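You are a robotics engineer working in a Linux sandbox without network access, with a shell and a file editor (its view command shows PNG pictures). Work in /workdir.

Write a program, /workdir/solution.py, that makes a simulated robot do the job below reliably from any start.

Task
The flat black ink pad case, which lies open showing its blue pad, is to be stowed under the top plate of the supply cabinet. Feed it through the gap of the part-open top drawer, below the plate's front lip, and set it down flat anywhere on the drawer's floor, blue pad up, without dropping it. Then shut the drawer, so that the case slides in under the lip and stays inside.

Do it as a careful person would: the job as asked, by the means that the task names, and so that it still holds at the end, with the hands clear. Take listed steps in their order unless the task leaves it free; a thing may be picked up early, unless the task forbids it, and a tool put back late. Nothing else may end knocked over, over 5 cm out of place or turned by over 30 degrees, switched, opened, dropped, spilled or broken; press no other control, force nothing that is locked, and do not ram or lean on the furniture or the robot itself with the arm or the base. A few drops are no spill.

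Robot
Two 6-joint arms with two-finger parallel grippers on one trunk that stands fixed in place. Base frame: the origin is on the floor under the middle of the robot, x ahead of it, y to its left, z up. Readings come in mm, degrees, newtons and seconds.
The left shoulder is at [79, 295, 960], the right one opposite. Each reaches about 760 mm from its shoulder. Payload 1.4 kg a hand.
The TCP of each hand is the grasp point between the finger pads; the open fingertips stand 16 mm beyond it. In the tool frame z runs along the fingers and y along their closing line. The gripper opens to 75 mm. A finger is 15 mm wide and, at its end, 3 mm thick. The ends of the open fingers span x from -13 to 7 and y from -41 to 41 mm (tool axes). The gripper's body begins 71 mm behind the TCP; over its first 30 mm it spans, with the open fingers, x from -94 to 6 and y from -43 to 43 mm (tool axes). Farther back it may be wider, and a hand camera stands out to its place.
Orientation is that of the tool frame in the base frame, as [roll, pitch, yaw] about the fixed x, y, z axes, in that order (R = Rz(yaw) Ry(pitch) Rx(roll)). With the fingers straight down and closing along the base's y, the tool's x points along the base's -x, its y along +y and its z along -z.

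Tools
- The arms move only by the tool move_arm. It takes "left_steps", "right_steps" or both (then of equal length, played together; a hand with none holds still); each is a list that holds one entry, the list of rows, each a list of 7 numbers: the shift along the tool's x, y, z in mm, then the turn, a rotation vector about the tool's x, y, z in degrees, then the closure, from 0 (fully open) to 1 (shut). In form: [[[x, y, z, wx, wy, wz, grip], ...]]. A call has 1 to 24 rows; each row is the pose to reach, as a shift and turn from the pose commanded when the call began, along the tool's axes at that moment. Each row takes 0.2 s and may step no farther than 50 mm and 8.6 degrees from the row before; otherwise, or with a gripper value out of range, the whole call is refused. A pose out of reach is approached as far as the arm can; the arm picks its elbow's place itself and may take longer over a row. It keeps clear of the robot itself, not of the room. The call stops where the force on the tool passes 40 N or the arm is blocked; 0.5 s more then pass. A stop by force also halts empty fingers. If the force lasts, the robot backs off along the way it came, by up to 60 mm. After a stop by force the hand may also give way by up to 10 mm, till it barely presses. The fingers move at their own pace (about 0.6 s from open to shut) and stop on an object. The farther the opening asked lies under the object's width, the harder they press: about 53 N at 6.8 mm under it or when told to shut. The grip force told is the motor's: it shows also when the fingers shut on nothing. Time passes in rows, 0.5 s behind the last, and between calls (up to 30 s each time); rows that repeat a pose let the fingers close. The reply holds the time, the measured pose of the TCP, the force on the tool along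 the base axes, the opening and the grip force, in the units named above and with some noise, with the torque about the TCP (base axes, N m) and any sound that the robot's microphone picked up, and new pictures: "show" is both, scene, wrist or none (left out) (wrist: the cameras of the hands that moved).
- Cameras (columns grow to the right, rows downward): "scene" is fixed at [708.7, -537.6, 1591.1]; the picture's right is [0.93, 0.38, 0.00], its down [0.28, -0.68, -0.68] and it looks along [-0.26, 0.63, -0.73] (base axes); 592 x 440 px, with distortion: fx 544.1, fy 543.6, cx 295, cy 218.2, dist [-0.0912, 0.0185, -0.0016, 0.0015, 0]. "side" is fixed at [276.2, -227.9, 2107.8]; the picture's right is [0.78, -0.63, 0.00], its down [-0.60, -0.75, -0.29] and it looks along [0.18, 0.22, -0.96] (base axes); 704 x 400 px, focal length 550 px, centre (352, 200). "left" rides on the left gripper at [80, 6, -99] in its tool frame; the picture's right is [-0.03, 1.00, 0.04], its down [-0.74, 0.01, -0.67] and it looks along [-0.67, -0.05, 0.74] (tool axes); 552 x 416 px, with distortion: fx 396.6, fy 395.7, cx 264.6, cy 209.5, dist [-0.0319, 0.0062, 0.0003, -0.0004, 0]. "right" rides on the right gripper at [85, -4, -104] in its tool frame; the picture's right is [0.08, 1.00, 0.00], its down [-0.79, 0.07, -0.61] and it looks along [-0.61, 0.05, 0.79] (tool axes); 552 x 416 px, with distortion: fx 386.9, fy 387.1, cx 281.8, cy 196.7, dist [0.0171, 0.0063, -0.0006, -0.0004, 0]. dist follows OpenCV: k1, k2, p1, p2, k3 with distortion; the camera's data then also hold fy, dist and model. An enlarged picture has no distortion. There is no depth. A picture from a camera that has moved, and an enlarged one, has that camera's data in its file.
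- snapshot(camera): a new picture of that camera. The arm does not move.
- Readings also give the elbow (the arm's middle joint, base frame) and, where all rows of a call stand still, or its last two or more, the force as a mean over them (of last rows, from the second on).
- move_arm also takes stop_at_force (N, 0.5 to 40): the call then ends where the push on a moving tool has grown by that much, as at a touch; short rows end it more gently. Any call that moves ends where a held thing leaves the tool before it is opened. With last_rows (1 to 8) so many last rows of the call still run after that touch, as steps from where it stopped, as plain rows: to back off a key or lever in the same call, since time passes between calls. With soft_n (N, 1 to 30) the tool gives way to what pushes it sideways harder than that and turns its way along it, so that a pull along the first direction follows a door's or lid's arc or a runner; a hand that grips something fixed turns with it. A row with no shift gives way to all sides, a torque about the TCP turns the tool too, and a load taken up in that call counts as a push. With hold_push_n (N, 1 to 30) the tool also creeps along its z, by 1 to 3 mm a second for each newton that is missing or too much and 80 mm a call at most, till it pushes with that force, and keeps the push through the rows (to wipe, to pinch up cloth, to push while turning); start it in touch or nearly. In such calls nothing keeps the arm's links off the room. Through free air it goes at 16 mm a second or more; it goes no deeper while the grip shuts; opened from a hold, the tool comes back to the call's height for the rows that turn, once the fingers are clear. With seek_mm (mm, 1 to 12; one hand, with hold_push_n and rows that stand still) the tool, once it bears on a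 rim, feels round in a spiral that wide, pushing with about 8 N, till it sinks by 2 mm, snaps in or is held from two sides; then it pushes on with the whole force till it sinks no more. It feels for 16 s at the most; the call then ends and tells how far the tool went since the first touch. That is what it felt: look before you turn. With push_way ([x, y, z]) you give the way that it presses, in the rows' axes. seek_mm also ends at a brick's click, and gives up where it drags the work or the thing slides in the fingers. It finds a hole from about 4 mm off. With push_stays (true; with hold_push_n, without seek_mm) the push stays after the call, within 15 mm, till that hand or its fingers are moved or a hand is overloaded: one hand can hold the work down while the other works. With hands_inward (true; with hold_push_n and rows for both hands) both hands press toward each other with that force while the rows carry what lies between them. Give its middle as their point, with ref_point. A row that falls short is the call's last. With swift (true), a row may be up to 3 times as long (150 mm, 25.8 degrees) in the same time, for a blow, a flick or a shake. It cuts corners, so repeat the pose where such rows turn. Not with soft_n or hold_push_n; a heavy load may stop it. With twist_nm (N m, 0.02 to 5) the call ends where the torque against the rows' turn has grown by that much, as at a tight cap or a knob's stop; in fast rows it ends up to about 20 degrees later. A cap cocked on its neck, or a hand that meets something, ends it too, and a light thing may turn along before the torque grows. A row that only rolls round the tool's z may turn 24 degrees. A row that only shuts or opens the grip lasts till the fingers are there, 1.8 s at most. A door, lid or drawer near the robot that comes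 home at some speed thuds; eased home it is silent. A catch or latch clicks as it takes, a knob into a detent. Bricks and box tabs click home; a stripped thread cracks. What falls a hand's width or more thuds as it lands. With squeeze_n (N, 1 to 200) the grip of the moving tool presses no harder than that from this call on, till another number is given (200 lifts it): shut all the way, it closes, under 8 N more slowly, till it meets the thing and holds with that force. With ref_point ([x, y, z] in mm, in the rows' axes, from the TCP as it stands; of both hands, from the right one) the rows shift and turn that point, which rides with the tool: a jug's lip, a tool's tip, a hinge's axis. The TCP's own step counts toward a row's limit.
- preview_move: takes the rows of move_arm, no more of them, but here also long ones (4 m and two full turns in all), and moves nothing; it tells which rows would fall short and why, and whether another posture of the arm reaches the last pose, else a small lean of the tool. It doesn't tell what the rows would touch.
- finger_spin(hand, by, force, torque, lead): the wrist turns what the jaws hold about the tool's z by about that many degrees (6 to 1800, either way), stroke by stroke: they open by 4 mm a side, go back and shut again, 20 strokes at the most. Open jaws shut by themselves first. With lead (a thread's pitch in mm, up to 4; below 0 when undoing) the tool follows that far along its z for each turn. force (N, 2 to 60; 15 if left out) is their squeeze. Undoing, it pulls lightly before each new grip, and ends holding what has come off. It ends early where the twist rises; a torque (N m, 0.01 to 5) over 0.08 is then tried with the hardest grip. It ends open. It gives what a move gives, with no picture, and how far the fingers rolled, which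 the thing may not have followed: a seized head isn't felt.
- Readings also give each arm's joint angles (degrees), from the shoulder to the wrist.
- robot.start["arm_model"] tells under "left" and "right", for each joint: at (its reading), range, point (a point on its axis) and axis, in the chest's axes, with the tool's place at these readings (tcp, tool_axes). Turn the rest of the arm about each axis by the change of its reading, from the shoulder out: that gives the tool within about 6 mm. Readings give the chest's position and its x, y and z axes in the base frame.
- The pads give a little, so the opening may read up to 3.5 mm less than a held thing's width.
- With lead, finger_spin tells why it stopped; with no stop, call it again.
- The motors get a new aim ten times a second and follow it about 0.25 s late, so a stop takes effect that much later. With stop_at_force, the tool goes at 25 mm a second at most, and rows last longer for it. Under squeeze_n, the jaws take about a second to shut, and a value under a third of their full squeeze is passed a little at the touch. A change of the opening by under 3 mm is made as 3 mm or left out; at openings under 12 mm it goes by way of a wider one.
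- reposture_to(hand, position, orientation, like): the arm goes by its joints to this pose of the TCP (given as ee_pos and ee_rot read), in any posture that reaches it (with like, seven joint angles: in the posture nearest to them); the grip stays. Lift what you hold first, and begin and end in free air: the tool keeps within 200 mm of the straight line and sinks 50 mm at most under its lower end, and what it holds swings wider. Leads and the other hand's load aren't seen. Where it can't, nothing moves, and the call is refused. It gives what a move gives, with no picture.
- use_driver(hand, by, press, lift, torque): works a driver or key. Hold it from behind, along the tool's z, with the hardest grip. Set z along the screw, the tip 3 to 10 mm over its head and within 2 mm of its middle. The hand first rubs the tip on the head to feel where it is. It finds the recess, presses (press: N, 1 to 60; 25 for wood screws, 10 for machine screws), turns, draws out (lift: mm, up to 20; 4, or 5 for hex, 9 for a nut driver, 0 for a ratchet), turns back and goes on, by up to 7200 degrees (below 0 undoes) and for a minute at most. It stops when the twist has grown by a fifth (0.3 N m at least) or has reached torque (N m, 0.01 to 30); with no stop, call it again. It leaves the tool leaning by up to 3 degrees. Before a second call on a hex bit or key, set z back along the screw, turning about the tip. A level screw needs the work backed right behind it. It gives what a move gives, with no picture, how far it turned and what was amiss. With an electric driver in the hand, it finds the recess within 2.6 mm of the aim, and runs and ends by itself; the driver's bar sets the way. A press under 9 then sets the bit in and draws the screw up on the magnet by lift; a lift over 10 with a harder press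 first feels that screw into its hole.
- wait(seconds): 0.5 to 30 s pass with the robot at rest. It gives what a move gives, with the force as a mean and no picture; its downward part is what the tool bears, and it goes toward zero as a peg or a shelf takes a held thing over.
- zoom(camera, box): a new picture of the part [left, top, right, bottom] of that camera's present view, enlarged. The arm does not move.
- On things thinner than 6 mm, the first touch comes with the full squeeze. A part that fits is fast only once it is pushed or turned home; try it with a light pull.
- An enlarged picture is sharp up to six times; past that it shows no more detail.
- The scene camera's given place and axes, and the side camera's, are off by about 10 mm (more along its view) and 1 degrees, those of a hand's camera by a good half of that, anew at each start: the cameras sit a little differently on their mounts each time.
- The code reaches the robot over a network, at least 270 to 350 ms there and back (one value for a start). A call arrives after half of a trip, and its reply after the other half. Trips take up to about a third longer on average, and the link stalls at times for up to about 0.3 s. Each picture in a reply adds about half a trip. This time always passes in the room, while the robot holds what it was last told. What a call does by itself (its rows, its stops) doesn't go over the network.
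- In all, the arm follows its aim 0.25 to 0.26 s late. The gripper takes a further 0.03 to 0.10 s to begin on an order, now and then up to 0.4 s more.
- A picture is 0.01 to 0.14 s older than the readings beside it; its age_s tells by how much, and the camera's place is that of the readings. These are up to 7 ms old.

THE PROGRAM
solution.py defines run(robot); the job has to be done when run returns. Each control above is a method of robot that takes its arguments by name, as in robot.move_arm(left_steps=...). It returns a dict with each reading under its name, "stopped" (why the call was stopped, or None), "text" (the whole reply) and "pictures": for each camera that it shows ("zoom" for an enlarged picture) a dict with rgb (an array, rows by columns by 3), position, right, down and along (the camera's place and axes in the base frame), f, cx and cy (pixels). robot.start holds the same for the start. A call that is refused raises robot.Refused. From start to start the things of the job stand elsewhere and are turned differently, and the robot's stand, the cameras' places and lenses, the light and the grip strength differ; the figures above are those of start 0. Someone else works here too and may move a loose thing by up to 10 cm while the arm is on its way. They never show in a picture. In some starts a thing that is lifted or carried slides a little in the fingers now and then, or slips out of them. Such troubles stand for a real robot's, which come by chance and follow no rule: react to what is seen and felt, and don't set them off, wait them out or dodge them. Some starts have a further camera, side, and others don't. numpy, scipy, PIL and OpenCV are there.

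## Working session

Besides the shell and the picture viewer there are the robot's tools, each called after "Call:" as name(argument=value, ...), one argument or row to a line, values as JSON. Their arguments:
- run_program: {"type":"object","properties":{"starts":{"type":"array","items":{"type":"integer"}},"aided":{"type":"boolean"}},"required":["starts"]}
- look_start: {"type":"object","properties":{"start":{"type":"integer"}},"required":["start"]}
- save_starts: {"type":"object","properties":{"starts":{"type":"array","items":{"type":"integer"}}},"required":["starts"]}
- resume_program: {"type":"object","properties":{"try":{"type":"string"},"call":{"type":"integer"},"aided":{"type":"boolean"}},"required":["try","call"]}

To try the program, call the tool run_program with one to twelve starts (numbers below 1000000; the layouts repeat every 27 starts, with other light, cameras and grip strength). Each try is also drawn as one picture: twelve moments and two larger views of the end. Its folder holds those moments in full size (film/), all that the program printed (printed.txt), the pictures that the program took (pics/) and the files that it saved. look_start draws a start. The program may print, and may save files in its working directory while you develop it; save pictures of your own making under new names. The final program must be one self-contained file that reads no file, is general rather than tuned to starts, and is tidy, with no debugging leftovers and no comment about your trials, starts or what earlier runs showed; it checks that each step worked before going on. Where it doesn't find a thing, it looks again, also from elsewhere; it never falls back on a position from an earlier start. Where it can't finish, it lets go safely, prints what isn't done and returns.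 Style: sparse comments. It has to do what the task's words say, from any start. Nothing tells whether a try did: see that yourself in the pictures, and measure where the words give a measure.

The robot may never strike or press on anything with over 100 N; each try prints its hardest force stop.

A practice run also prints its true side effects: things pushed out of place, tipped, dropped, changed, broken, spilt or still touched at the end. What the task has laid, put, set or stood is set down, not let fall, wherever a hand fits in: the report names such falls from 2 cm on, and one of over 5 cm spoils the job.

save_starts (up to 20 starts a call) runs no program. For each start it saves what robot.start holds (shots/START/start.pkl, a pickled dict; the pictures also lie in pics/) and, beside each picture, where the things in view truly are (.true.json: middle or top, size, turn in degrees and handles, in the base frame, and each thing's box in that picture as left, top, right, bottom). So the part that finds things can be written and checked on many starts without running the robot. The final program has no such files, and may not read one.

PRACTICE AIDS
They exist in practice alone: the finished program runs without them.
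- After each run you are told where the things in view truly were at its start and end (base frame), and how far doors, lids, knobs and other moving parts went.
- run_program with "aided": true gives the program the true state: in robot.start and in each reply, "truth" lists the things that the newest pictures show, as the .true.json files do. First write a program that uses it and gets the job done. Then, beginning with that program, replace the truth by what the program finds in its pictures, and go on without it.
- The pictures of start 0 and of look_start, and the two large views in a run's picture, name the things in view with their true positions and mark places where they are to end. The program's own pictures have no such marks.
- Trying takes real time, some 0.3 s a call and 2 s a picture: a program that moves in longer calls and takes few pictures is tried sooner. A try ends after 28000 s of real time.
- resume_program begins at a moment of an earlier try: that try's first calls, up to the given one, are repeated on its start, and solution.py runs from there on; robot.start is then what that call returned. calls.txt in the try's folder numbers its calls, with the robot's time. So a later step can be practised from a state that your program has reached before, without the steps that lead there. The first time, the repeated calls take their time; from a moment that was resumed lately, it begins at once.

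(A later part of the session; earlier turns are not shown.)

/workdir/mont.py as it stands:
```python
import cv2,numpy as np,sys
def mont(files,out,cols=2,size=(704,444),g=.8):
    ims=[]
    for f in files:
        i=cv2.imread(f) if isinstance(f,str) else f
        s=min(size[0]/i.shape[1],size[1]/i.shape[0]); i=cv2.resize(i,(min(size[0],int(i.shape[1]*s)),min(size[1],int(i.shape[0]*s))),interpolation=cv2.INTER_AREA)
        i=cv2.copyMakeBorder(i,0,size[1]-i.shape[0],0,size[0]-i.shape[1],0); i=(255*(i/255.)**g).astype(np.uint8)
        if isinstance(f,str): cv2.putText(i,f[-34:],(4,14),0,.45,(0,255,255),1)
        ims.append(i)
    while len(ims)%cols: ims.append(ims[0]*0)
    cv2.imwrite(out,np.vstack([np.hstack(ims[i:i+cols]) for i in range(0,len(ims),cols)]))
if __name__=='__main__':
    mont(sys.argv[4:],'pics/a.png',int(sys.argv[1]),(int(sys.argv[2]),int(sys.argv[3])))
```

```bash
cd /workdir; grep -h -e 'out of sight' -e TROUBLE -e '!!' runs/045_*/log.txt runs/045_*/printed.txt | sort | uniq -c; python3 dev/final.py; mkdir -p dev/old/v3; cp dev/p[0-6]_*.py dev/old/v3/; cp solution.py dev/old/final_v3.py; diff dev/old/final_v2.py solution.py; grep -n -e 'open(' -e pickle -e truth -e 'log(' solution.py
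```

```text
      1 TROUBLE the case is not seen where it was
unused top set()
unread attrs set()
1613
6a7
> import copy
295,302d295
< def under_plate(case):
<     def edges(eye):
<         points, ways, sign = case_edges(eye)
<         keep = ~blocked(apply(case, eye), apply(case, points), CARCASS[:1])
<         return points[keep], ways[keep], sign[keep]
<     return edges
< 
< 
497c490
<         spots = np.random.default_rng(0).permutation(self.pad_spots(frame, level, doubt))[:3000]
---
>         spots, random = self.pad_spots(frame, level, doubt), np.random.default_rng(0)
499a493,495
>         spots, on_pad = random.permutation(spots)[:3000], np.array([0, -37, 14])
>         if level:       # the pad's middle may be hidden there
>             spots, on_pad = random.choice(spots, 2000), random.uniform((-40, -62, 14), (40, -10, 14), (2000, 3))
502c498
<             poses = frame @ pose(rot('z', 6 * k), spots) @ shift(0, 37, -14)
---
>             poses = frame @ pose(rot('z', 6 * k), spots) @ pose(p=-on_pad)
610c606,618
< def find_case(view, frame, spread, slack, known=None):
---
> def floor_view(view, frame, opening):
>     """A copy of the view, with the part of the drawer's floor hidden that lies behind plate or walls."""
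>     eye, uv = inv(frame)[:3, 3], np.stack(np.meshgrid(*(np.arange(1.5, n, 4) for n in view.size)), -1)
>     rays = view.rays(uv) @ frame[:3, :3]
>     points = eye + rays * (FLOOR + 10 - eye[2]) / np.minimum(rays[:, 2:], -0.01)
>     covered = blocked(eye, points, np.concatenate([CARCASS[:3], DRAWER[:4] - (opening, 0, 0)]))
>     covered &= (points[:, 0] > 35 - opening) & (points[:, 0] < 200) & (np.abs(points[:, 1]) < 262)
>     view = copy.copy(view)
>     view.hidden = view.hidden | cv2.resize(np.uint8(covered).reshape(uv.shape[:2]), view.size)
>     return view
> 
> 
> def find_case(view, frame, opening, spread, slack, known=None):
615,624c623,633
<     colours, options = CaseColours(view), []
<     guesses = [(colours.polish(guess, np.array(spread)), 0)
<                for level in (0, FLOOR) for guess in colours.search(frame, level, spread[2])]
<     for guess, bonus in guesses if known is None else [*guesses, (frame @ known, 25)]:
<         case = inv(frame) @ guess
<         shape = under_plate(case) if level_of(case) else case_edges
<         fit = search_edges(view, [shape], lambda x: [guess @ small(x)], spreads(slack), 25, near=True)
<         T = guess @ small(fit.x)
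<         score = colours.score(T[None])[0]
<         options.append((fit.merit + 60 * score + bonus, T, score, fit.share(0, 70)))
---
>     options = []
>     for level, view in ((0, view), (FLOOR, floor_view(view, frame, opening))):
>         colours = CaseColours(view)
>         guesses = [(colours.polish(guess, np.array(spread)), 0) for guess in colours.search(frame, level, spread[2])]
>         if known is not None and level_of(known) == level:
>             guesses.append((frame @ known, 25))
>         for guess, bonus in guesses:
>             fit = search_edges(view, [case_edges], lambda x: [guess @ small(x)], spreads(slack), 25, near=True)
>             T = guess @ small(fit.x)
>             score = colours.score(T[None])[0]
>             options.append((fit.merit + 60 * score + bonus, T, score, fit.share(0, 56 if level else 70)))
1000c1009
<         T = find_case(view, inv(view.T), spread, (8, 8, 8, 3, 3, 3), self.room.case)[0]
---
>         T = find_case(view, inv(view.T), self.room.opening, spread, (8, 8, 8, 3, 3, 3), self.room.case)[0]
1091a1101
>     cost += 3 * blocked(apply(tools, arm.kin.camera[:3, 3]), apply(cases, (0, 0, 16)), solids)
1330c1340
<             case, quality = find_case(view, frame, spread, spread)
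---
>             case, quality = find_case(view, frame, room.opening, spread, spread)
1382,1383c1392,1395
<         room.case = None
<         raise Trouble('the case was not found')
---
>         if room.case is None or level_of(room.case) == 0:
>             room.case = None
>             raise Trouble('the case was not found')
>         print('The case is out of sight in the drawer.')
105:        self.log = np.log(cv2.GaussianBlur(self.rgb.astype(np.float32), (0, 0), 0.8) + 12)
```

Call:
run_program(
  starts=[6001,6002,6003,6004,6005,6006,6007,6008,6009,6010,6011,6012],
)

```text
start 6001: the program ran to its end; ended at 144 s after 67 calls; force stops 0; side effects: none; picture: runs/046_start6001/film.png
truly, at the start (base frame, mm): ink pad middle [513.0, 349.0, 904.0], turned 66.0 degrees; top supply cabinet drawer inside top [711.0, 253.0, 758.0], turned -39.0 degrees; top supply cabinet drawer middle [669.0, 202.0, 777.0], slid to 162.3 (shut 0.0, open 475.0); roll of clear tape middle [570.0, 342.0, 770.0], turned 91.0 degrees
truly, at the end (base frame, mm): ink pad middle [777.0, 248.0, 767.0], turned 50.0 degrees; top supply cabinet drawer middle [771.0, 328.0, 777.0], slid to -0.0 (shut 0.0, open 475.0)
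truly, parts that move: top supply cabinet drawer slides from 0 (shut) to 475 (open) mm: 162.3 at the start, 0 to 162.3 on the way, -0 at the end; second supply cabinet drawer slides from 0 (shut) to 475 (open) mm: 0 at the start, 0 to 0 on the way, 0 at the end; notebook cover turns from 0 (shut) to 185 (open) degrees: -0 at the start, -0 to -0 on the way, -0 at the end; third supply cabinet drawer slides from 0 (shut) to 475 (open) mm: 0 at the start, 0 to 0 on the way, 0 at the end
Trying again: the case is not seen where it was.

start 6002: the program ran to its end; ended at 131 s after 64 calls; force stops 0; side effects: none; picture: runs/046_start6002/film.png
truly, at the start (base frame, mm): ink pad middle [620.0, 247.0, 898.0], turned 127.0 degrees; top supply cabinet drawer middle [743.0, 116.0, 771.0], slid to 149.3 (shut 0.0, open 475.0)
truly, at the end (base frame, mm): ink pad middle [813.0, 185.0, 760.0], turned 127.0 degrees; top supply cabinet drawer middle [850.0, 220.0, 771.0], slid to -0.0 (shut 0.0, open 475.0)
truly, parts that move: top supply cabinet drawer slides from 0 (shut) to 475 (open) mm: 149.3 at the start, -0 to 149.3 on the way, -0 at the end; second supply cabinet drawer slides from 0 (shut) to 475 (open) mm: 0 at the start, 0 to 0 on the way, 0 at the end; notebook cover turns from 0 (shut) to 185 (open) degrees: -0 at the start, -0 to -0 on the way, -0 at the end; third supply cabinet drawer slides from 0 (shut) to 475 (open) mm: 0 at the start, 0 to 0 on the way, 0 at the end

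start 6003: the program ran to its end; ended at 133 s after 59 calls; force stops 0; side effects: none; picture: runs/046_start6003/film.png
truly, at the start (base frame, mm): ink pad middle [580.0, 245.0, 901.0], turned 89.0 degrees; top supply cabinet drawer inside top [741.0, 120.0, 755.0], turned -46.0 degrees; top supply cabinet drawer middle [693.0, 74.0, 773.0], slid to 173.2 (shut 0.0, open 475.0)
truly, at the end (base frame, mm): ink pad middle [808.0, 128.0, 763.0], turned 36.0 degrees; top supply cabinet drawer middle [818.0, 194.0, 773.0], slid to -0.0 (shut 0.0, open 475.0)
truly, parts that move: top supply cabinet drawer slides from 0 (shut) to 475 (open) mm: 173.2 at the start, -0 to 173.2 on the way, -0 at the end; second supply cabinet drawer slides from 0 (shut) to 475 (open) mm: 0 at the start, 0 to 0 on the way, 0 at the end; notebook cover turns from 0 (shut) to 185 (open) degrees: -0 at the start, -0 to -0 on the way, -0 at the end; third supply cabinet drawer slides from 0 (shut) to 475 (open) mm: 0 at the start, 0 to 0 on the way, 0 at the end

start 6004: the program ran to its end; ended at 176 s after 82 calls; force stops 0; side effects: none; picture: runs/046_start6004/film.png
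truly, at the start (base frame, mm): ink pad middle [639.0, 175.0, 911.0], turned -84.0 degrees; top supply cabinet drawer middle [675.0, 102.0, 784.0], slid to 159.8 (shut 0.0, open 475.0)
truly, at the end (base frame, mm): ink pad middle [750.0, 164.0, 773.0], turned -149.0 degrees; top supply cabinet drawer middle [787.0, 217.0, 784.0], slid to -0.0 (shut 0.0, open 475.0)
truly, parts that move: top supply cabinet drawer slides from 0 (shut) to 475 (open) mm: 159.8 at the start, -0 to 159.8 on the way, -0 at the end; second supply cabinet drawer slides from 0 (shut) to 475 (open) mm: 0 at the start, 0 to 0 on the way, 0 at the end; notebook cover turns from 0 (shut) to 185 (open) degrees: -0 at the start, -0 to -0 on the way, -0 at the end; third supply cabinet drawer slides from 0 (shut) to 475 (open) mm: 0 at the start, 0 to 0 on the way, 0 at the end

start 6005: the program ran to its end; ended at 123 s after 57 calls; force stops 0; side effects: none; picture: runs/046_start6005/film.png
truly, at the start (base frame, mm): ink pad middle [630.0, 246.0, 899.0], turned 146.0 degrees; top supply cabinet drawer inside top [786.0, 161.0, 754.0], turned -42.0 degrees; top supply cabinet drawer middle [742.0, 111.0, 772.0], slid to 164.5 (shut 0.0, open 475.0)
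truly, at the end (base frame, mm): ink pad middle [804.0, 216.0, 762.0], turned 131.0 degrees; top supply cabinet drawer middle [851.0, 234.0, 772.0], slid to -0.0 (shut 0.0, open 475.0)
truly, parts that move: top supply cabinet drawer slides from 0 (shut) to 475 (open) mm: 164.5 at the start, -0 to 164.5 on the way, -0 at the end; second supply cabinet drawer slides from 0 (shut) to 475 (open) mm: 0 at the start, 0 to 0 on the way, 0 at the end; notebook cover turns from 0 (shut) to 185 (open) degrees: -0 at the start, -0 to -0 on the way, -0 at the end; third supply cabinet drawer slides from 0 (shut) to 475 (open) mm: 0 at the start, 0 to 0 on the way, 0 at the end

start 6006: the program ran to its end; ended at 145 s after 69 calls; force stops 0; side effects: none; picture: runs/046_start6006/film.png
truly, at the start (base frame, mm): ink pad middle [349.0, 526.0, 903.0], turned -65.0 degrees; top supply cabinet drawer middle [499.0, 416.0, 776.0], slid to 217.3 (shut 0.0, open 475.0); roll of clear tape middle [335.0, 467.0, 769.0], turned 128.0 degrees; rubber stamp middle [345.0, 665.0, 934.0], turned 88.0 degrees
truly, at the end (base frame, mm): ink pad middle [562.0, 594.0, 765.0], turned -91.0 degrees; top supply cabinet drawer middle [505.0, 633.0, 776.0], slid to -0.0 (shut 0.0, open 475.0); rubber stamp middle [345.0, 665.0, 934.0], turned 88.0 degrees; roll of clear tape middle [342.0, 685.0, 769.0], turned 128.0 degrees
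truly, parts that move: top supply cabinet drawer slides from 0 (shut) to 475 (open) mm: 217.3 at the start, 0 to 217.3 on the way, -0 at the end; second supply cabinet drawer slides from 0 (shut) to 475 (open) mm: 0 at the start, 0 to 0 on the way, 0 at the end; notebook cover turns from 0 (shut) to 185 (open) degrees: -0 at the start, -0 to -0 on the way, -0 at the end; third supply cabinet drawer slides from 0 (shut) to 475 (open) mm: 0 at the start, 0 to 0 on the way, 0 at the end
Trying again: the case is not seen where it was.

start 6007: the program ran to its end; ended at 138 s after 64 calls; force stops 0; side effects: none; picture: runs/046_start6007/film.png
truly, at the start (base frame, mm): ink pad middle [571.0, 330.0, 907.0], turned 39.0 degrees; top supply cabinet drawer inside top [708.0, 208.0, 761.0], turned -39.0 degrees; top supply cabinet drawer middle [666.0, 157.0, 780.0], slid to 197.9 (shut 0.0, open 475.0); roll of clear tape middle [566.0, 296.0, 773.0], turned 91.0 degrees
truly, at the end (base frame, mm): ink pad middle [811.0, 252.0, 769.0], turned 51.0 degrees; top supply cabinet drawer middle [790.0, 311.0, 780.0], slid to -0.0 (shut 0.0, open 475.0); rubber stamp middle [681.0, 434.0, 938.0], turned 51.0 degrees
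truly, parts that move: top supply cabinet drawer slides from 0 (shut) to 475 (open) mm: 197.9 at the start, -0 to 197.9 on the way, -0 at the end; second supply cabinet drawer slides from 0 (shut) to 475 (open) mm: 0 at the start, 0 to 0 on the way, 0 at the end; third supply cabinet drawer slides from 0 (shut) to 475 (open) mm: 0 at the start, 0 to 0 on the way, 0 at the end

start 6008: the program ran to its end; ended at 176 s after 87 calls; force stops 0; side effects: none; picture: runs/046_start6008/film.png
truly, at the start (base frame, mm): ink pad middle [735.0, 175.0, 909.0], turned -25.0 degrees; top supply cabinet drawer inside top [702.0, 143.0, 763.0], turned -135.0 degrees; top supply cabinet drawer middle [655.0, 190.0, 782.0], slid to 212.9 (shut 0.0, open 475.0)
truly, at the end (base frame, mm): ink pad middle [743.0, 36.0, 771.0], turned -45.0 degrees; top supply cabinet drawer middle [806.0, 40.0, 782.0], slid to -0.0 (shut 0.0, open 475.0); wrapped notebook pack middle [388.0, -488.0, 1074.0], turned 177.0 degrees; wrapped notebook pack middle [314.0, -599.0, 1074.0], turned -138.0 degrees
truly, parts that move: top supply cabinet drawer slides from 0 (shut) to 475 (open) mm: 212.9 at the start, 0 to 212.9 on the way, -0 at the end; notebook cover turns from 0 (shut) to 185 (open) degrees: -0 at the start, -0 to -0 on the way, -0 at the end; second supply cabinet drawer slides from 0 (shut) to 475 (open) mm: 0 at the start, 0 to 0 on the way, 0 at the end; third supply cabinet drawer slides from 0 (shut) to 475 (open) mm: 0 at the start, 0 to 0 on the way, 0 at the end

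start 6009: the program ran to its end; ended at 205 s after 96 calls; force stops 0; side effects: none; picture: runs/046_start6009/film.png
truly, at the start (base frame, mm): ink pad middle [705.0, 241.0, 908.0], turned -95.0 degrees; top supply cabinet drawer inside top [781.0, 148.0, 762.0], turned -43.0 degrees; top supply cabinet drawer middle [736.0, 100.0, 781.0], slid to 185.0 (shut 0.0, open 475.0)
truly, at the end (base frame, mm): ink pad middle [801.0, 213.0, 770.0], turned -140.0 degrees; top supply cabinet drawer middle [863.0, 234.0, 781.0], slid to 0.0 (shut 0.0, open 475.0)
truly, parts that move: top supply cabinet drawer slides from 0 (shut) to 475 (open) mm: 185 at the start, -0 to 185 on the way, 0 at the end; second supply cabinet drawer slides from 0 (shut) to 475 (open) mm: 0 at the start, 0 to 0 on the way, 0 at the end; third supply cabinet drawer slides from 0 (shut) to 475 (open) mm: 0 at the start, 0 to 0 on the way, 0 at the end
Trying again: the case is not seen where it was.

start 6010: the program ran to its end; ended at 217 s after 109 calls; force stops 0; side effects: none; picture: runs/046_start6010/film.png
truly, at the start (base frame, mm): ink pad middle [710.0, -161.0, 914.0], turned -7.0 degrees; top supply cabinet drawer inside top [761.0, -217.0, 768.0], turned -86.0 degrees; top supply cabinet drawer middle [695.0, -223.0, 787.0], slid to 153.2 (shut 0.0, open 475.0)
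truly, at the end (base frame, mm): ink pad middle [808.0, -365.0, 777.0], turned 12.0 degrees; top supply cabinet drawer middle [848.0, -211.0, 787.0], slid to -0.0 (shut 0.0, open 475.0)
truly, parts that move: top supply cabinet drawer slides from 0 (shut) to 475 (open) mm: 153.2 at the start, 0 to 153.2 on the way, -0 at the end; second supply cabinet drawer slides from 0 (shut) to 475 (open) mm: 0 at the start, 0 to 0 on the way, 0 at the end; third supply cabinet drawer slides from 0 (shut) to 475 (open) mm: 0 at the start, 0 to 0 on the way, 0 at the end

start 6011: the program ran to its end; ended at 132 s after 62 calls; force stops 0; side effects: none; picture: runs/046_start6011/film.png
truly, at the start (base frame, mm): ink pad middle [534.0, 616.0, 897.0], turned 162.0 degrees; top supply cabinet drawer inside top [575.0, 636.0, 751.0], turned -2.0 degrees; top supply cabinet drawer middle [572.0, 569.0, 770.0], slid to 201.8 (shut 0.0, open 475.0); roll of clear tape middle [409.0, 623.0, 763.0], turned 128.0 degrees
truly, at the end (base frame, mm): ink pad middle [633.0, 751.0, 759.0], turned 177.0 degrees; top supply cabinet drawer middle [580.0, 771.0, 770.0], slid to -0.0 (shut 0.0, open 475.0); packing carton middle [481.0, -684.0, 1028.0], turned 88.0 degrees
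truly, parts that move: top supply cabinet drawer slides from 0 (shut) to 475 (open) mm: 201.8 at the start, -0 to 201.8 on the way, -0 at the end; second supply cabinet drawer slides from 0 (shut) to 475 (open) mm: 0 at the start, 0 to 0 on the way, 0 at the end; third supply cabinet drawer slides from 0 (shut) to 475 (open) mm: 0 at the start, 0 to 0 on the way, 0 at the end

start 6012: the program ran to its end; ended at 173 s after 88 calls; force stops 0; side effects: none; picture: runs/046_start6012/film.png
truly, at the start (base frame, mm): ink pad middle [705.0, 227.0, 897.0], turned -74.0 degrees; top supply cabinet drawer inside top [717.0, 202.0, 752.0], turned -42.0 degrees; top supply cabinet drawer middle [673.0, 153.0, 770.0], slid to 185.0 (shut 0.0, open 475.0); roll of clear tape middle [634.0, 332.0, 763.0], turned 71.0 degrees
truly, at the end (base frame, mm): ink pad middle [780.0, 232.0, 760.0], turned -132.0 degrees; top supply cabinet drawer middle [796.0, 291.0, 770.0], slid to -0.0 (shut 0.0, open 475.0)
truly, parts that move: top supply cabinet drawer slides from 0 (shut) to 475 (open) mm: 185 at the start, 0 to 185 on the way, -0 at the end; second supply cabinet drawer slides from 0 (shut) to 475 (open) mm: 0 at the start, 0 to 0 on the way, 0 at the end; third supply cabinet drawer slides from 0 (shut) to 475 (open) mm: 0 at the start, 0 to 0 on the way, 0 at the end
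```

View /workdir/runs/046_start6010/film.png

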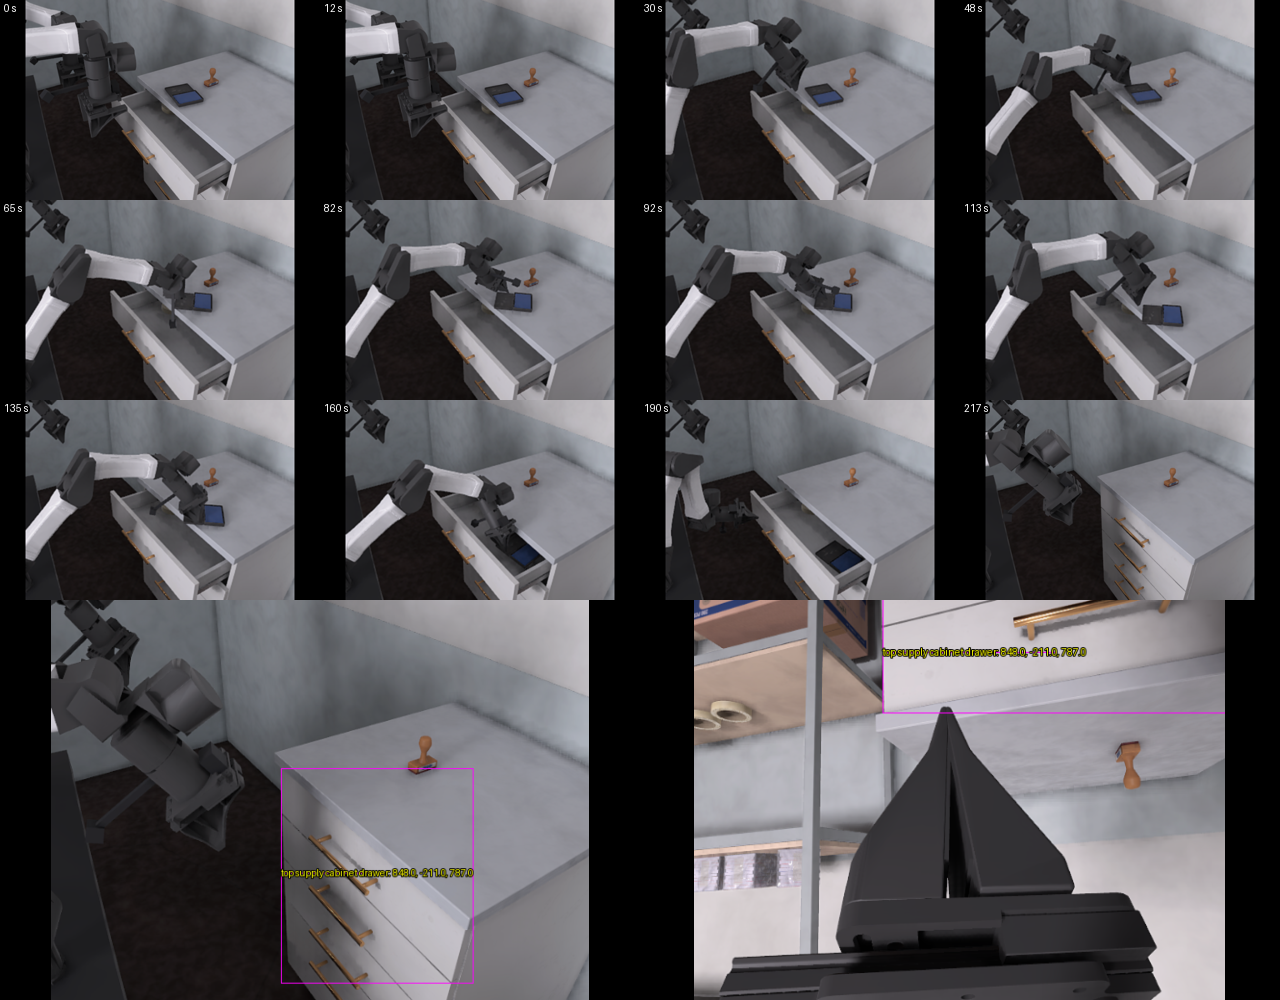

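Call:
run_program(
  starts=[6013,6014,6015,6016,6017,6018,6019,6020,6021,6022,6023,6024],
)

```text
start 6013: the program ran to its end; ended at 127 s after 62 calls; force stops 0; side effects: none; picture: runs/047_start6013/film.png
truly, at the start (base frame, mm): ink pad middle [621.0, 294.0, 902.0], turned 120.0 degrees; top supply cabinet drawer middle [733.0, 144.0, 775.0], slid to 185.0 (shut 0.0, open 475.0); roll of clear tape middle [620.0, 292.0, 768.0], turned 47.0 degrees
truly, at the end (base frame, mm): ink pad middle [836.0, 232.0, 764.0], turned 39.0 degrees; top supply cabinet drawer middle [858.0, 281.0, 775.0], slid to 0.1 (shut 0.0, open 475.0)
truly, parts that move: top supply cabinet drawer slides from 0 (shut) to 475 (open) mm: 185 at the start, -0 to 185 on the way, 0.1 at the end; second supply cabinet drawer slides from 0 (shut) to 475 (open) mm: 0 at the start, 0 to 0 on the way, 0 at the end; third supply cabinet drawer slides from 0 (shut) to 475 (open) mm: 0 at the start, 0 to 0 on the way, 0 at the end

start 6014: the program ran to its end; ended at 173 s after 85 calls; force stops 0; side effects: none; picture: runs/047_start6014/film.png
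truly, at the start (base frame, mm): ink pad middle [609.0, 252.0, 910.0], turned -59.0 degrees; top supply cabinet drawer middle [661.0, 122.0, 783.0], slid to 165.2 (shut 0.0, open 475.0); roll of clear tape middle [562.0, 263.0, 777.0], turned 91.0 degrees
truly, at the end (base frame, mm): ink pad middle [721.0, 196.0, 773.0], turned -144.0 degrees; top supply cabinet drawer middle [765.0, 250.0, 783.0], slid to -0.0 (shut 0.0, open 475.0)
truly, parts that move: top supply cabinet drawer slides from 0 (shut) to 475 (open) mm: 165.2 at the start, -0 to 165.2 on the way, -0 at the end; second supply cabinet drawer slides from 0 (shut) to 475 (open) mm: 0 at the start, 0 to 0 on the way, 0 at the end; notebook cover turns from 0 (shut) to 185 (open) degrees: -0 at the start, -0 to -0 on the way, -0 at the end; third supply cabinet drawer slides from 0 (shut) to 475 (open) mm: 0 at the start, 0 to 0 on the way, 0 at the end

start 6015: the program ran to its end; ended at 130 s after 60 calls; force stops 0; side effects: none; picture: runs/047_start6015/film.png
truly, at the start (base frame, mm): ink pad middle [604.0, 316.0, 902.0], turned 168.0 degrees; top supply cabinet drawer middle [751.0, 151.0, 775.0], slid to 149.4 (shut 0.0, open 475.0)
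truly, at the end (base frame, mm): ink pad middle [819.0, 221.0, 764.0], turned 127.0 degrees; top supply cabinet drawer middle [856.0, 257.0, 775.0], slid to 0.2 (shut 0.0, open 475.0)
truly, parts that move: top supply cabinet drawer slides from 0 (shut) to 475 (open) mm: 149.4 at the start, -0 to 149.4 on the way, 0.2 at the end; second supply cabinet drawer slides from 0 (shut) to 475 (open) mm: 0 at the start, 0 to 0 on the way, 0 at the end; third supply cabinet drawer slides from 0 (shut) to 475 (open) mm: 0 at the start, 0 to 0 on the way, 0 at the end

start 6016: the program ran to its end; ended at 135 s after 66 calls; force stops 0; side effects: none; picture: runs/047_start6016/film.png
truly, at the start (base frame, mm): ink pad middle [539.0, 173.0, 900.0], turned -90.0 degrees; top supply cabinet drawer inside top [622.0, 53.0, 755.0], turned -45.0 degrees; top supply cabinet drawer middle [576.0, 6.0, 773.0], slid to 196.0 (shut 0.0, open 475.0); roll of clear tape middle [491.0, 155.0, 767.0], turned 85.0 degrees
truly, at the end (base frame, mm): ink pad middle [700.0, 97.0, 763.0], turned -142.0 degrees; top supply cabinet drawer middle [713.0, 145.0, 773.0], slid to 0.2 (shut 0.0, open 475.0)
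truly, parts that move: top supply cabinet drawer slides from 0 (shut) to 475 (open) mm: 196 at the start, 0 to 196 on the way, 0.2 at the end; second supply cabinet drawer slides from 0 (shut) to 475 (open) mm: 0 at the start, 0 to 0 on the way, 0 at the end; third supply cabinet drawer slides from 0 (shut) to 475 (open) mm: 0 at the start, 0 to 0 on the way, 0 at the end

start 6017: the program ran to its end; ended at 177 s after 82 calls; force stops 0; side effects: none; picture: runs/047_start6017/film.png
truly, at the start (base frame, mm): ink pad middle [635.0, 224.0, 913.0], turned 7.0 degrees; top supply cabinet drawer middle [658.0, 92.0, 786.0], slid to 185.0 (shut 0.0, open 475.0)
truly, at the end (base frame, mm): ink pad middle [771.0, 127.0, 775.0], turned 31.0 degrees; top supply cabinet drawer middle [787.0, 224.0, 786.0], slid to -0.0 (shut 0.0, open 475.0)
truly, parts that move: top supply cabinet drawer slides from 0 (shut) to 475 (open) mm: 185 at the start, -0 to 185 on the way, -0 at the end; second supply cabinet drawer slides from 0 (shut) to 475 (open) mm: 0 at the start, 0 to 0 on the way, 0 at the end; third supply cabinet drawer slides from 0 (shut) to 475 (open) mm: 0 at the start, 0 to 0 on the way, 0 at the end
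Trying again: the case is not seen where it was.

start 6018: the program ran to its end; ended at 123 s after 60 calls; force stops 0; side effects: none; picture: runs/047_start6018/film.png
truly, at the start (base frame, mm): ink pad middle [584.0, 269.0, 913.0], turned 64.0 degrees; top supply cabinet drawer middle [689.0, 112.0, 786.0], slid to 196.7 (shut 0.0, open 475.0)
truly, at the end (base frame, mm): ink pad middle [819.0, 206.0, 775.0], turned 47.0 degrees; top supply cabinet drawer middle [823.0, 256.0, 786.0], slid to -0.0 (shut 0.0, open 475.0); rubber stamp middle [720.0, 390.0, 944.0], turned 47.0 degrees
truly, parts that move: top supply cabinet drawer slides from 0 (shut) to 475 (open) mm: 196.7 at the start, -0 to 196.7 on the way, -0 at the end; second supply cabinet drawer slides from 0 (shut) to 475 (open) mm: 0 at the start, 0 to 0 on the way, 0 at the end; third supply cabinet drawer slides from 0 (shut) to 475 (open) mm: 0 at the start, 0 to 0 on the way, 0 at the end

start 6019: the program ran to its end; ended at 126 s after 62 calls; force stops 0; side effects: none; picture: runs/047_start6019/film.png
truly, at the start (base frame, mm): ink pad middle [619.0, 171.0, 915.0], turned 59.0 degrees; top supply cabinet drawer middle [710.0, 66.0, 788.0], slid to 153.5 (shut 0.0, open 475.0)
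truly, at the end (base frame, mm): ink pad middle [790.0, 103.0, 777.0], turned 31.0 degrees; top supply cabinet drawer middle [829.0, 163.0, 788.0], slid to -0.0 (shut 0.0, open 475.0)
truly, parts that move: top supply cabinet drawer slides from 0 (shut) to 475 (open) mm: 153.5 at the start, 0 to 153.5 on the way, -0 at the end; second supply cabinet drawer slides from 0 (shut) to 475 (open) mm: 0 at the start, 0 to 0 on the way, 0 at the end; notebook cover turns from 0 (shut) to 185 (open) degrees: -0 at the start, -0 to -0 on the way, -0 at the end; third supply cabinet drawer slides from 0 (shut) to 475 (open) mm: 0 at the start, 0 to 0 on the way, 0 at the end

start 6020: the program ran to its end; ended at 146 s after 70 calls; force stops 0; side effects: none; picture: runs/047_start6020/film.png
truly, at the start (base frame, mm): ink pad middle [601.0, 334.0, 903.0], turned -70.0 degrees; top supply cabinet drawer inside top [772.0, 223.0, 757.0], turned -39.0 degrees; top supply cabinet drawer middle [730.0, 172.0, 776.0], slid to 173.0 (shut 0.0, open 475.0)
truly, at the end (base frame, mm): ink pad middle [799.0, 267.0, 765.0], turned -135.0 degrees; top supply cabinet drawer middle [840.0, 306.0, 776.0], slid to -0.0 (shut 0.0, open 475.0); wall-side short flap middle [22.0, -632.0, 1241.0], turned to 100.0 degrees (shut 0.0, open 100.0)
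truly, parts that move: top supply cabinet drawer slides from 0 (shut) to 475 (open) mm: 173 at the start, -0 to 173 on the way, -0 at the end; wall-side short flap turns from 0 (shut) to 100 (open) degrees: 100 at the start, 100 to 100 on the way, 100 at the end; second supply cabinet drawer slides from 0 (shut) to 475 (open) mm: 0 at the start, 0 to 0 on the way, 0 at the end; third supply cabinet drawer slides from 0 (shut) to 475 (open) mm: 0 at the start, 0 to 0 on the way, 0 at the end
Trying again: the case is not seen where it was.

start 6021: the program ran to its end; ended at 153 s after 71 calls; force stops 0; side effects: none; picture: runs/047_start6021/film.png
truly, at the start (base frame, mm): ink pad middle [626.0, -442.0, 899.0], turned -86.0 degrees; top supply cabinet drawer inside top [546.0, -452.0, 753.0], turned 180.0 degrees; top supply cabinet drawer middle [546.0, -386.0, 772.0], slid to 202.2 (shut 0.0, open 475.0); rubber stamp middle [505.0, -615.0, 930.0], turned -90.0 degrees
truly, at the end (base frame, mm): ink pad middle [478.0, -557.0, 761.0], turned -89.0 degrees; top supply cabinet drawer middle [545.0, -588.0, 772.0], slid to -0.0 (shut 0.0, open 475.0); rubber stamp middle [505.0, -615.0, 930.0], turned -90.0 degrees
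truly, parts that move: top supply cabinet drawer slides from 0 (shut) to 475 (open) mm: 202.2 at the start, 0 to 202.2 on the way, -0 at the end; second supply cabinet drawer slides from 0 (shut) to 475 (open) mm: 0 at the start, 0 to 0 on the way, 0 at the end; third supply cabinet drawer slides from 0 (shut) to 475 (open) mm: 0 at the start, 0 to 0 on the way, 0 at the end
Trying again: the case is not seen where it was.

start 6022: the program ran to its end; ended at 130 s after 60 calls; force stops 0; side effects: none; picture: runs/047_start6022/film.png
truly, at the start (base frame, mm): ink pad middle [519.0, 310.0, 902.0], turned -49.0 degrees; top supply cabinet drawer inside top [728.0, 153.0, 756.0], turned -42.0 degrees; top supply cabinet drawer middle [684.0, 104.0, 775.0], slid to 160.4 (shut 0.0, open 475.0); roll of clear tape middle [592.0, 248.0, 768.0], turned 88.0 degrees
truly, at the end (base frame, mm): ink pad middle [760.0, 173.0, 764.0], turned -147.0 degrees; top supply cabinet drawer middle [791.0, 223.0, 775.0], slid to -0.0 (shut 0.0, open 475.0); rubber stamp middle [696.0, 345.0, 933.0], turned 48.0 degrees
truly, parts that move: top supply cabinet drawer slides from 0 (shut) to 475 (open) mm: 160.4 at the start, -0 to 160.4 on the way, -0 at the end; second supply cabinet drawer slides from 0 (shut) to 475 (open) mm: 0 at the start, 0 to 0 on the way, 0 at the end; third supply cabinet drawer slides from 0 (shut) to 475 (open) mm: 0 at the start, 0 to 0 on the way, 0 at the end

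start 6023: the program ran to its end; ended at 129 s after 63 calls; force stops 0; side effects: none; picture: runs/047_start6023/film.png
truly, at the start (base frame, mm): ink pad middle [638.0, 190.0, 903.0], turned 112.0 degrees; top supply cabinet drawer middle [650.0, 91.0, 775.0], slid to 205.0 (shut 0.0, open 475.0)
truly, at the end (base frame, mm): ink pad middle [809.0, 191.0, 765.0], turned 135.0 degrees; top supply cabinet drawer middle [797.0, 235.0, 775.0], slid to -0.0 (shut 0.0, open 475.0)
truly, parts that move: top supply cabinet drawer slides from 0 (shut) to 475 (open) mm: 205 at the start, -0 to 205 on the way, -0 at the end; second supply cabinet drawer slides from 0 (shut) to 475 (open) mm: 0 at the start, 0 to 0 on the way, 0 at the end; third supply cabinet drawer slides from 0 (shut) to 475 (open) mm: 0 at the start, 0 to 0 on the way, 0 at the end

start 6024: the program ran to its end; ended at 137 s after 64 calls; force stops 0; side effects: none; picture: runs/047_start6024/film.png
truly, at the start (base frame, mm): ink pad middle [481.0, 175.0, 914.0], turned 86.0 degrees; top supply cabinet drawer inside top [658.0, 42.0, 768.0], turned -47.0 degrees; top supply cabinet drawer middle [609.0, -3.0, 787.0], slid to 158.6 (shut 0.0, open 475.0); roll of clear tape middle [531.0, 149.0, 780.0], turned 83.0 degrees
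truly, at the end (base frame, mm): ink pad middle [691.0, 33.0, 776.0], turned 35.0 degrees; top supply cabinet drawer middle [726.0, 104.0, 787.0], slid to 0.2 (shut 0.0, open 475.0); rubber stamp middle [694.0, 179.0, 945.0], turned 43.0 degrees; roll of clear tape middle [648.0, 257.0, 780.0], turned 83.0 degrees
truly, parts that move: top supply cabinet drawer slides from 0 (shut) to 475 (open) mm: 158.6 at the start, 0 to 158.6 on the way, 0.2 at the end; second supply cabinet drawer slides from 0 (shut) to 475 (open) mm: 0 at the start, 0 to 0 on the way, 0 at the end; third supply cabinet drawer slides from 0 (shut) to 475 (open) mm: 0 at the start, 0 to 0 on the way, 0 at the end
```

```bash
cd /workdir; F=""; for d in runs/046_* runs/047_*; do F="$F $(ls $d/pics/*.png | tail -2 | head -1)"; done; python3 mont.py 6 300 226 $F; cmp solution.py dev/old/final_v3.py && cmp solution.py runs/047_start6024/solution.py && echo same; cat runs/046_*/printed.txt runs/047_*/printed.txt | sort | uniq -c; grep -n '#' solution.py | grep -i -e 'start' -e 'trial' -e ' run'
```

```text
same
      6 Trying again: the case is not seen where it was.
```

View /workdir/pics/a.png

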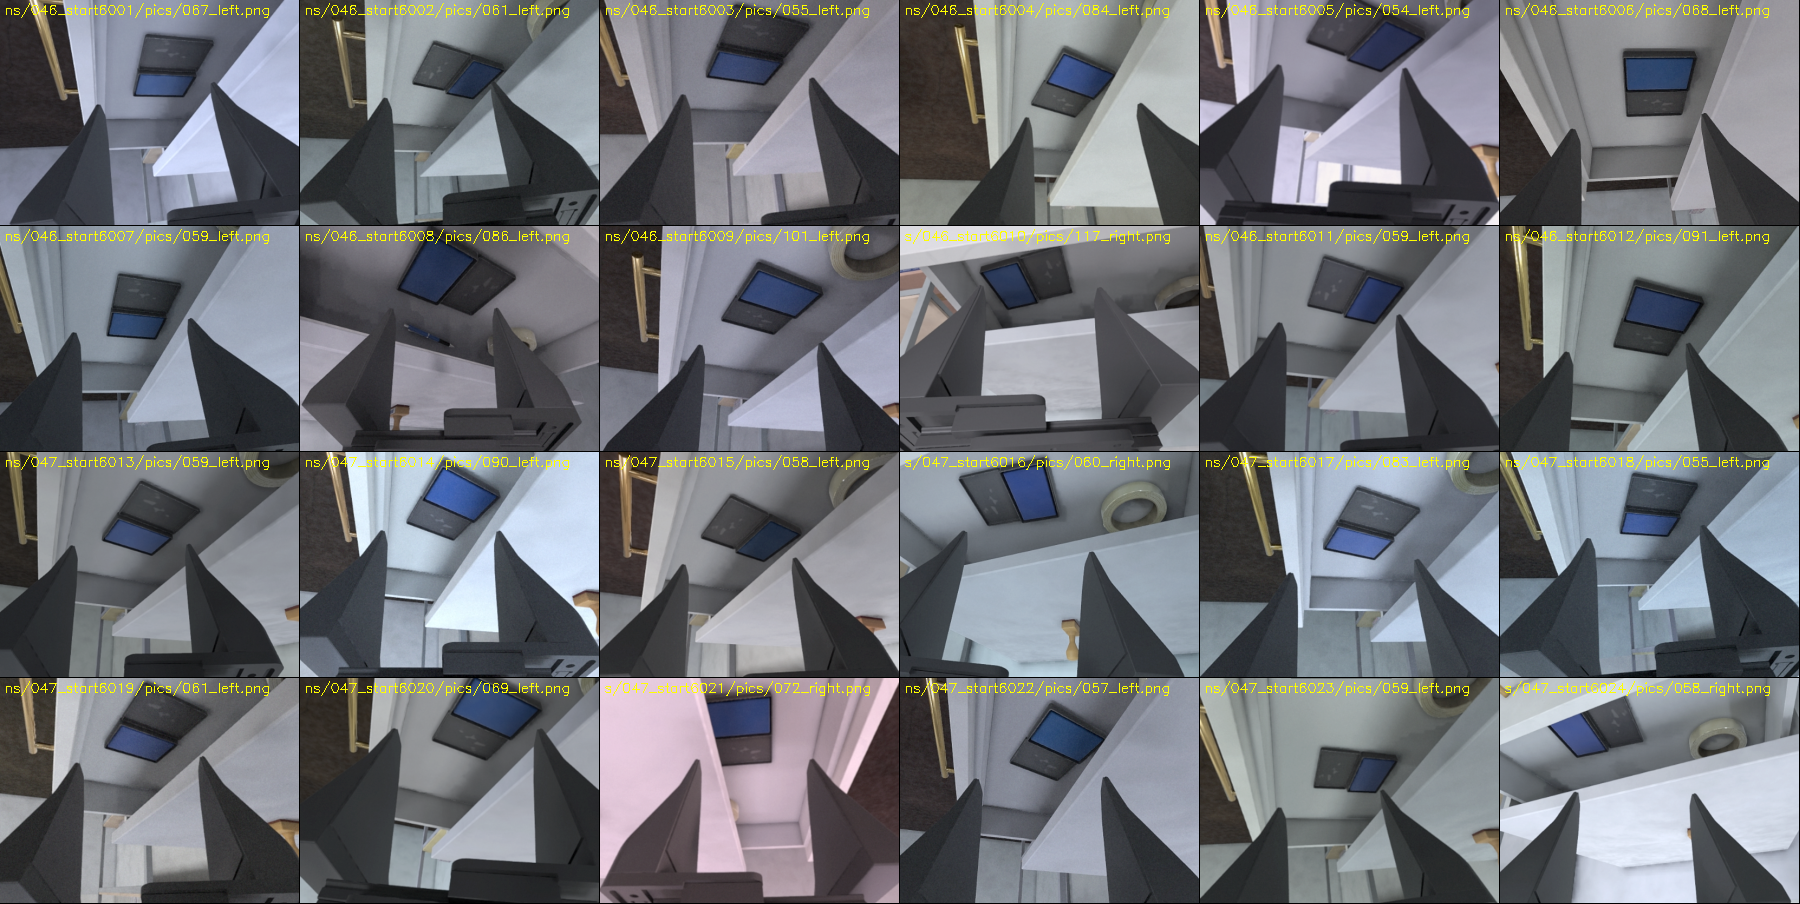

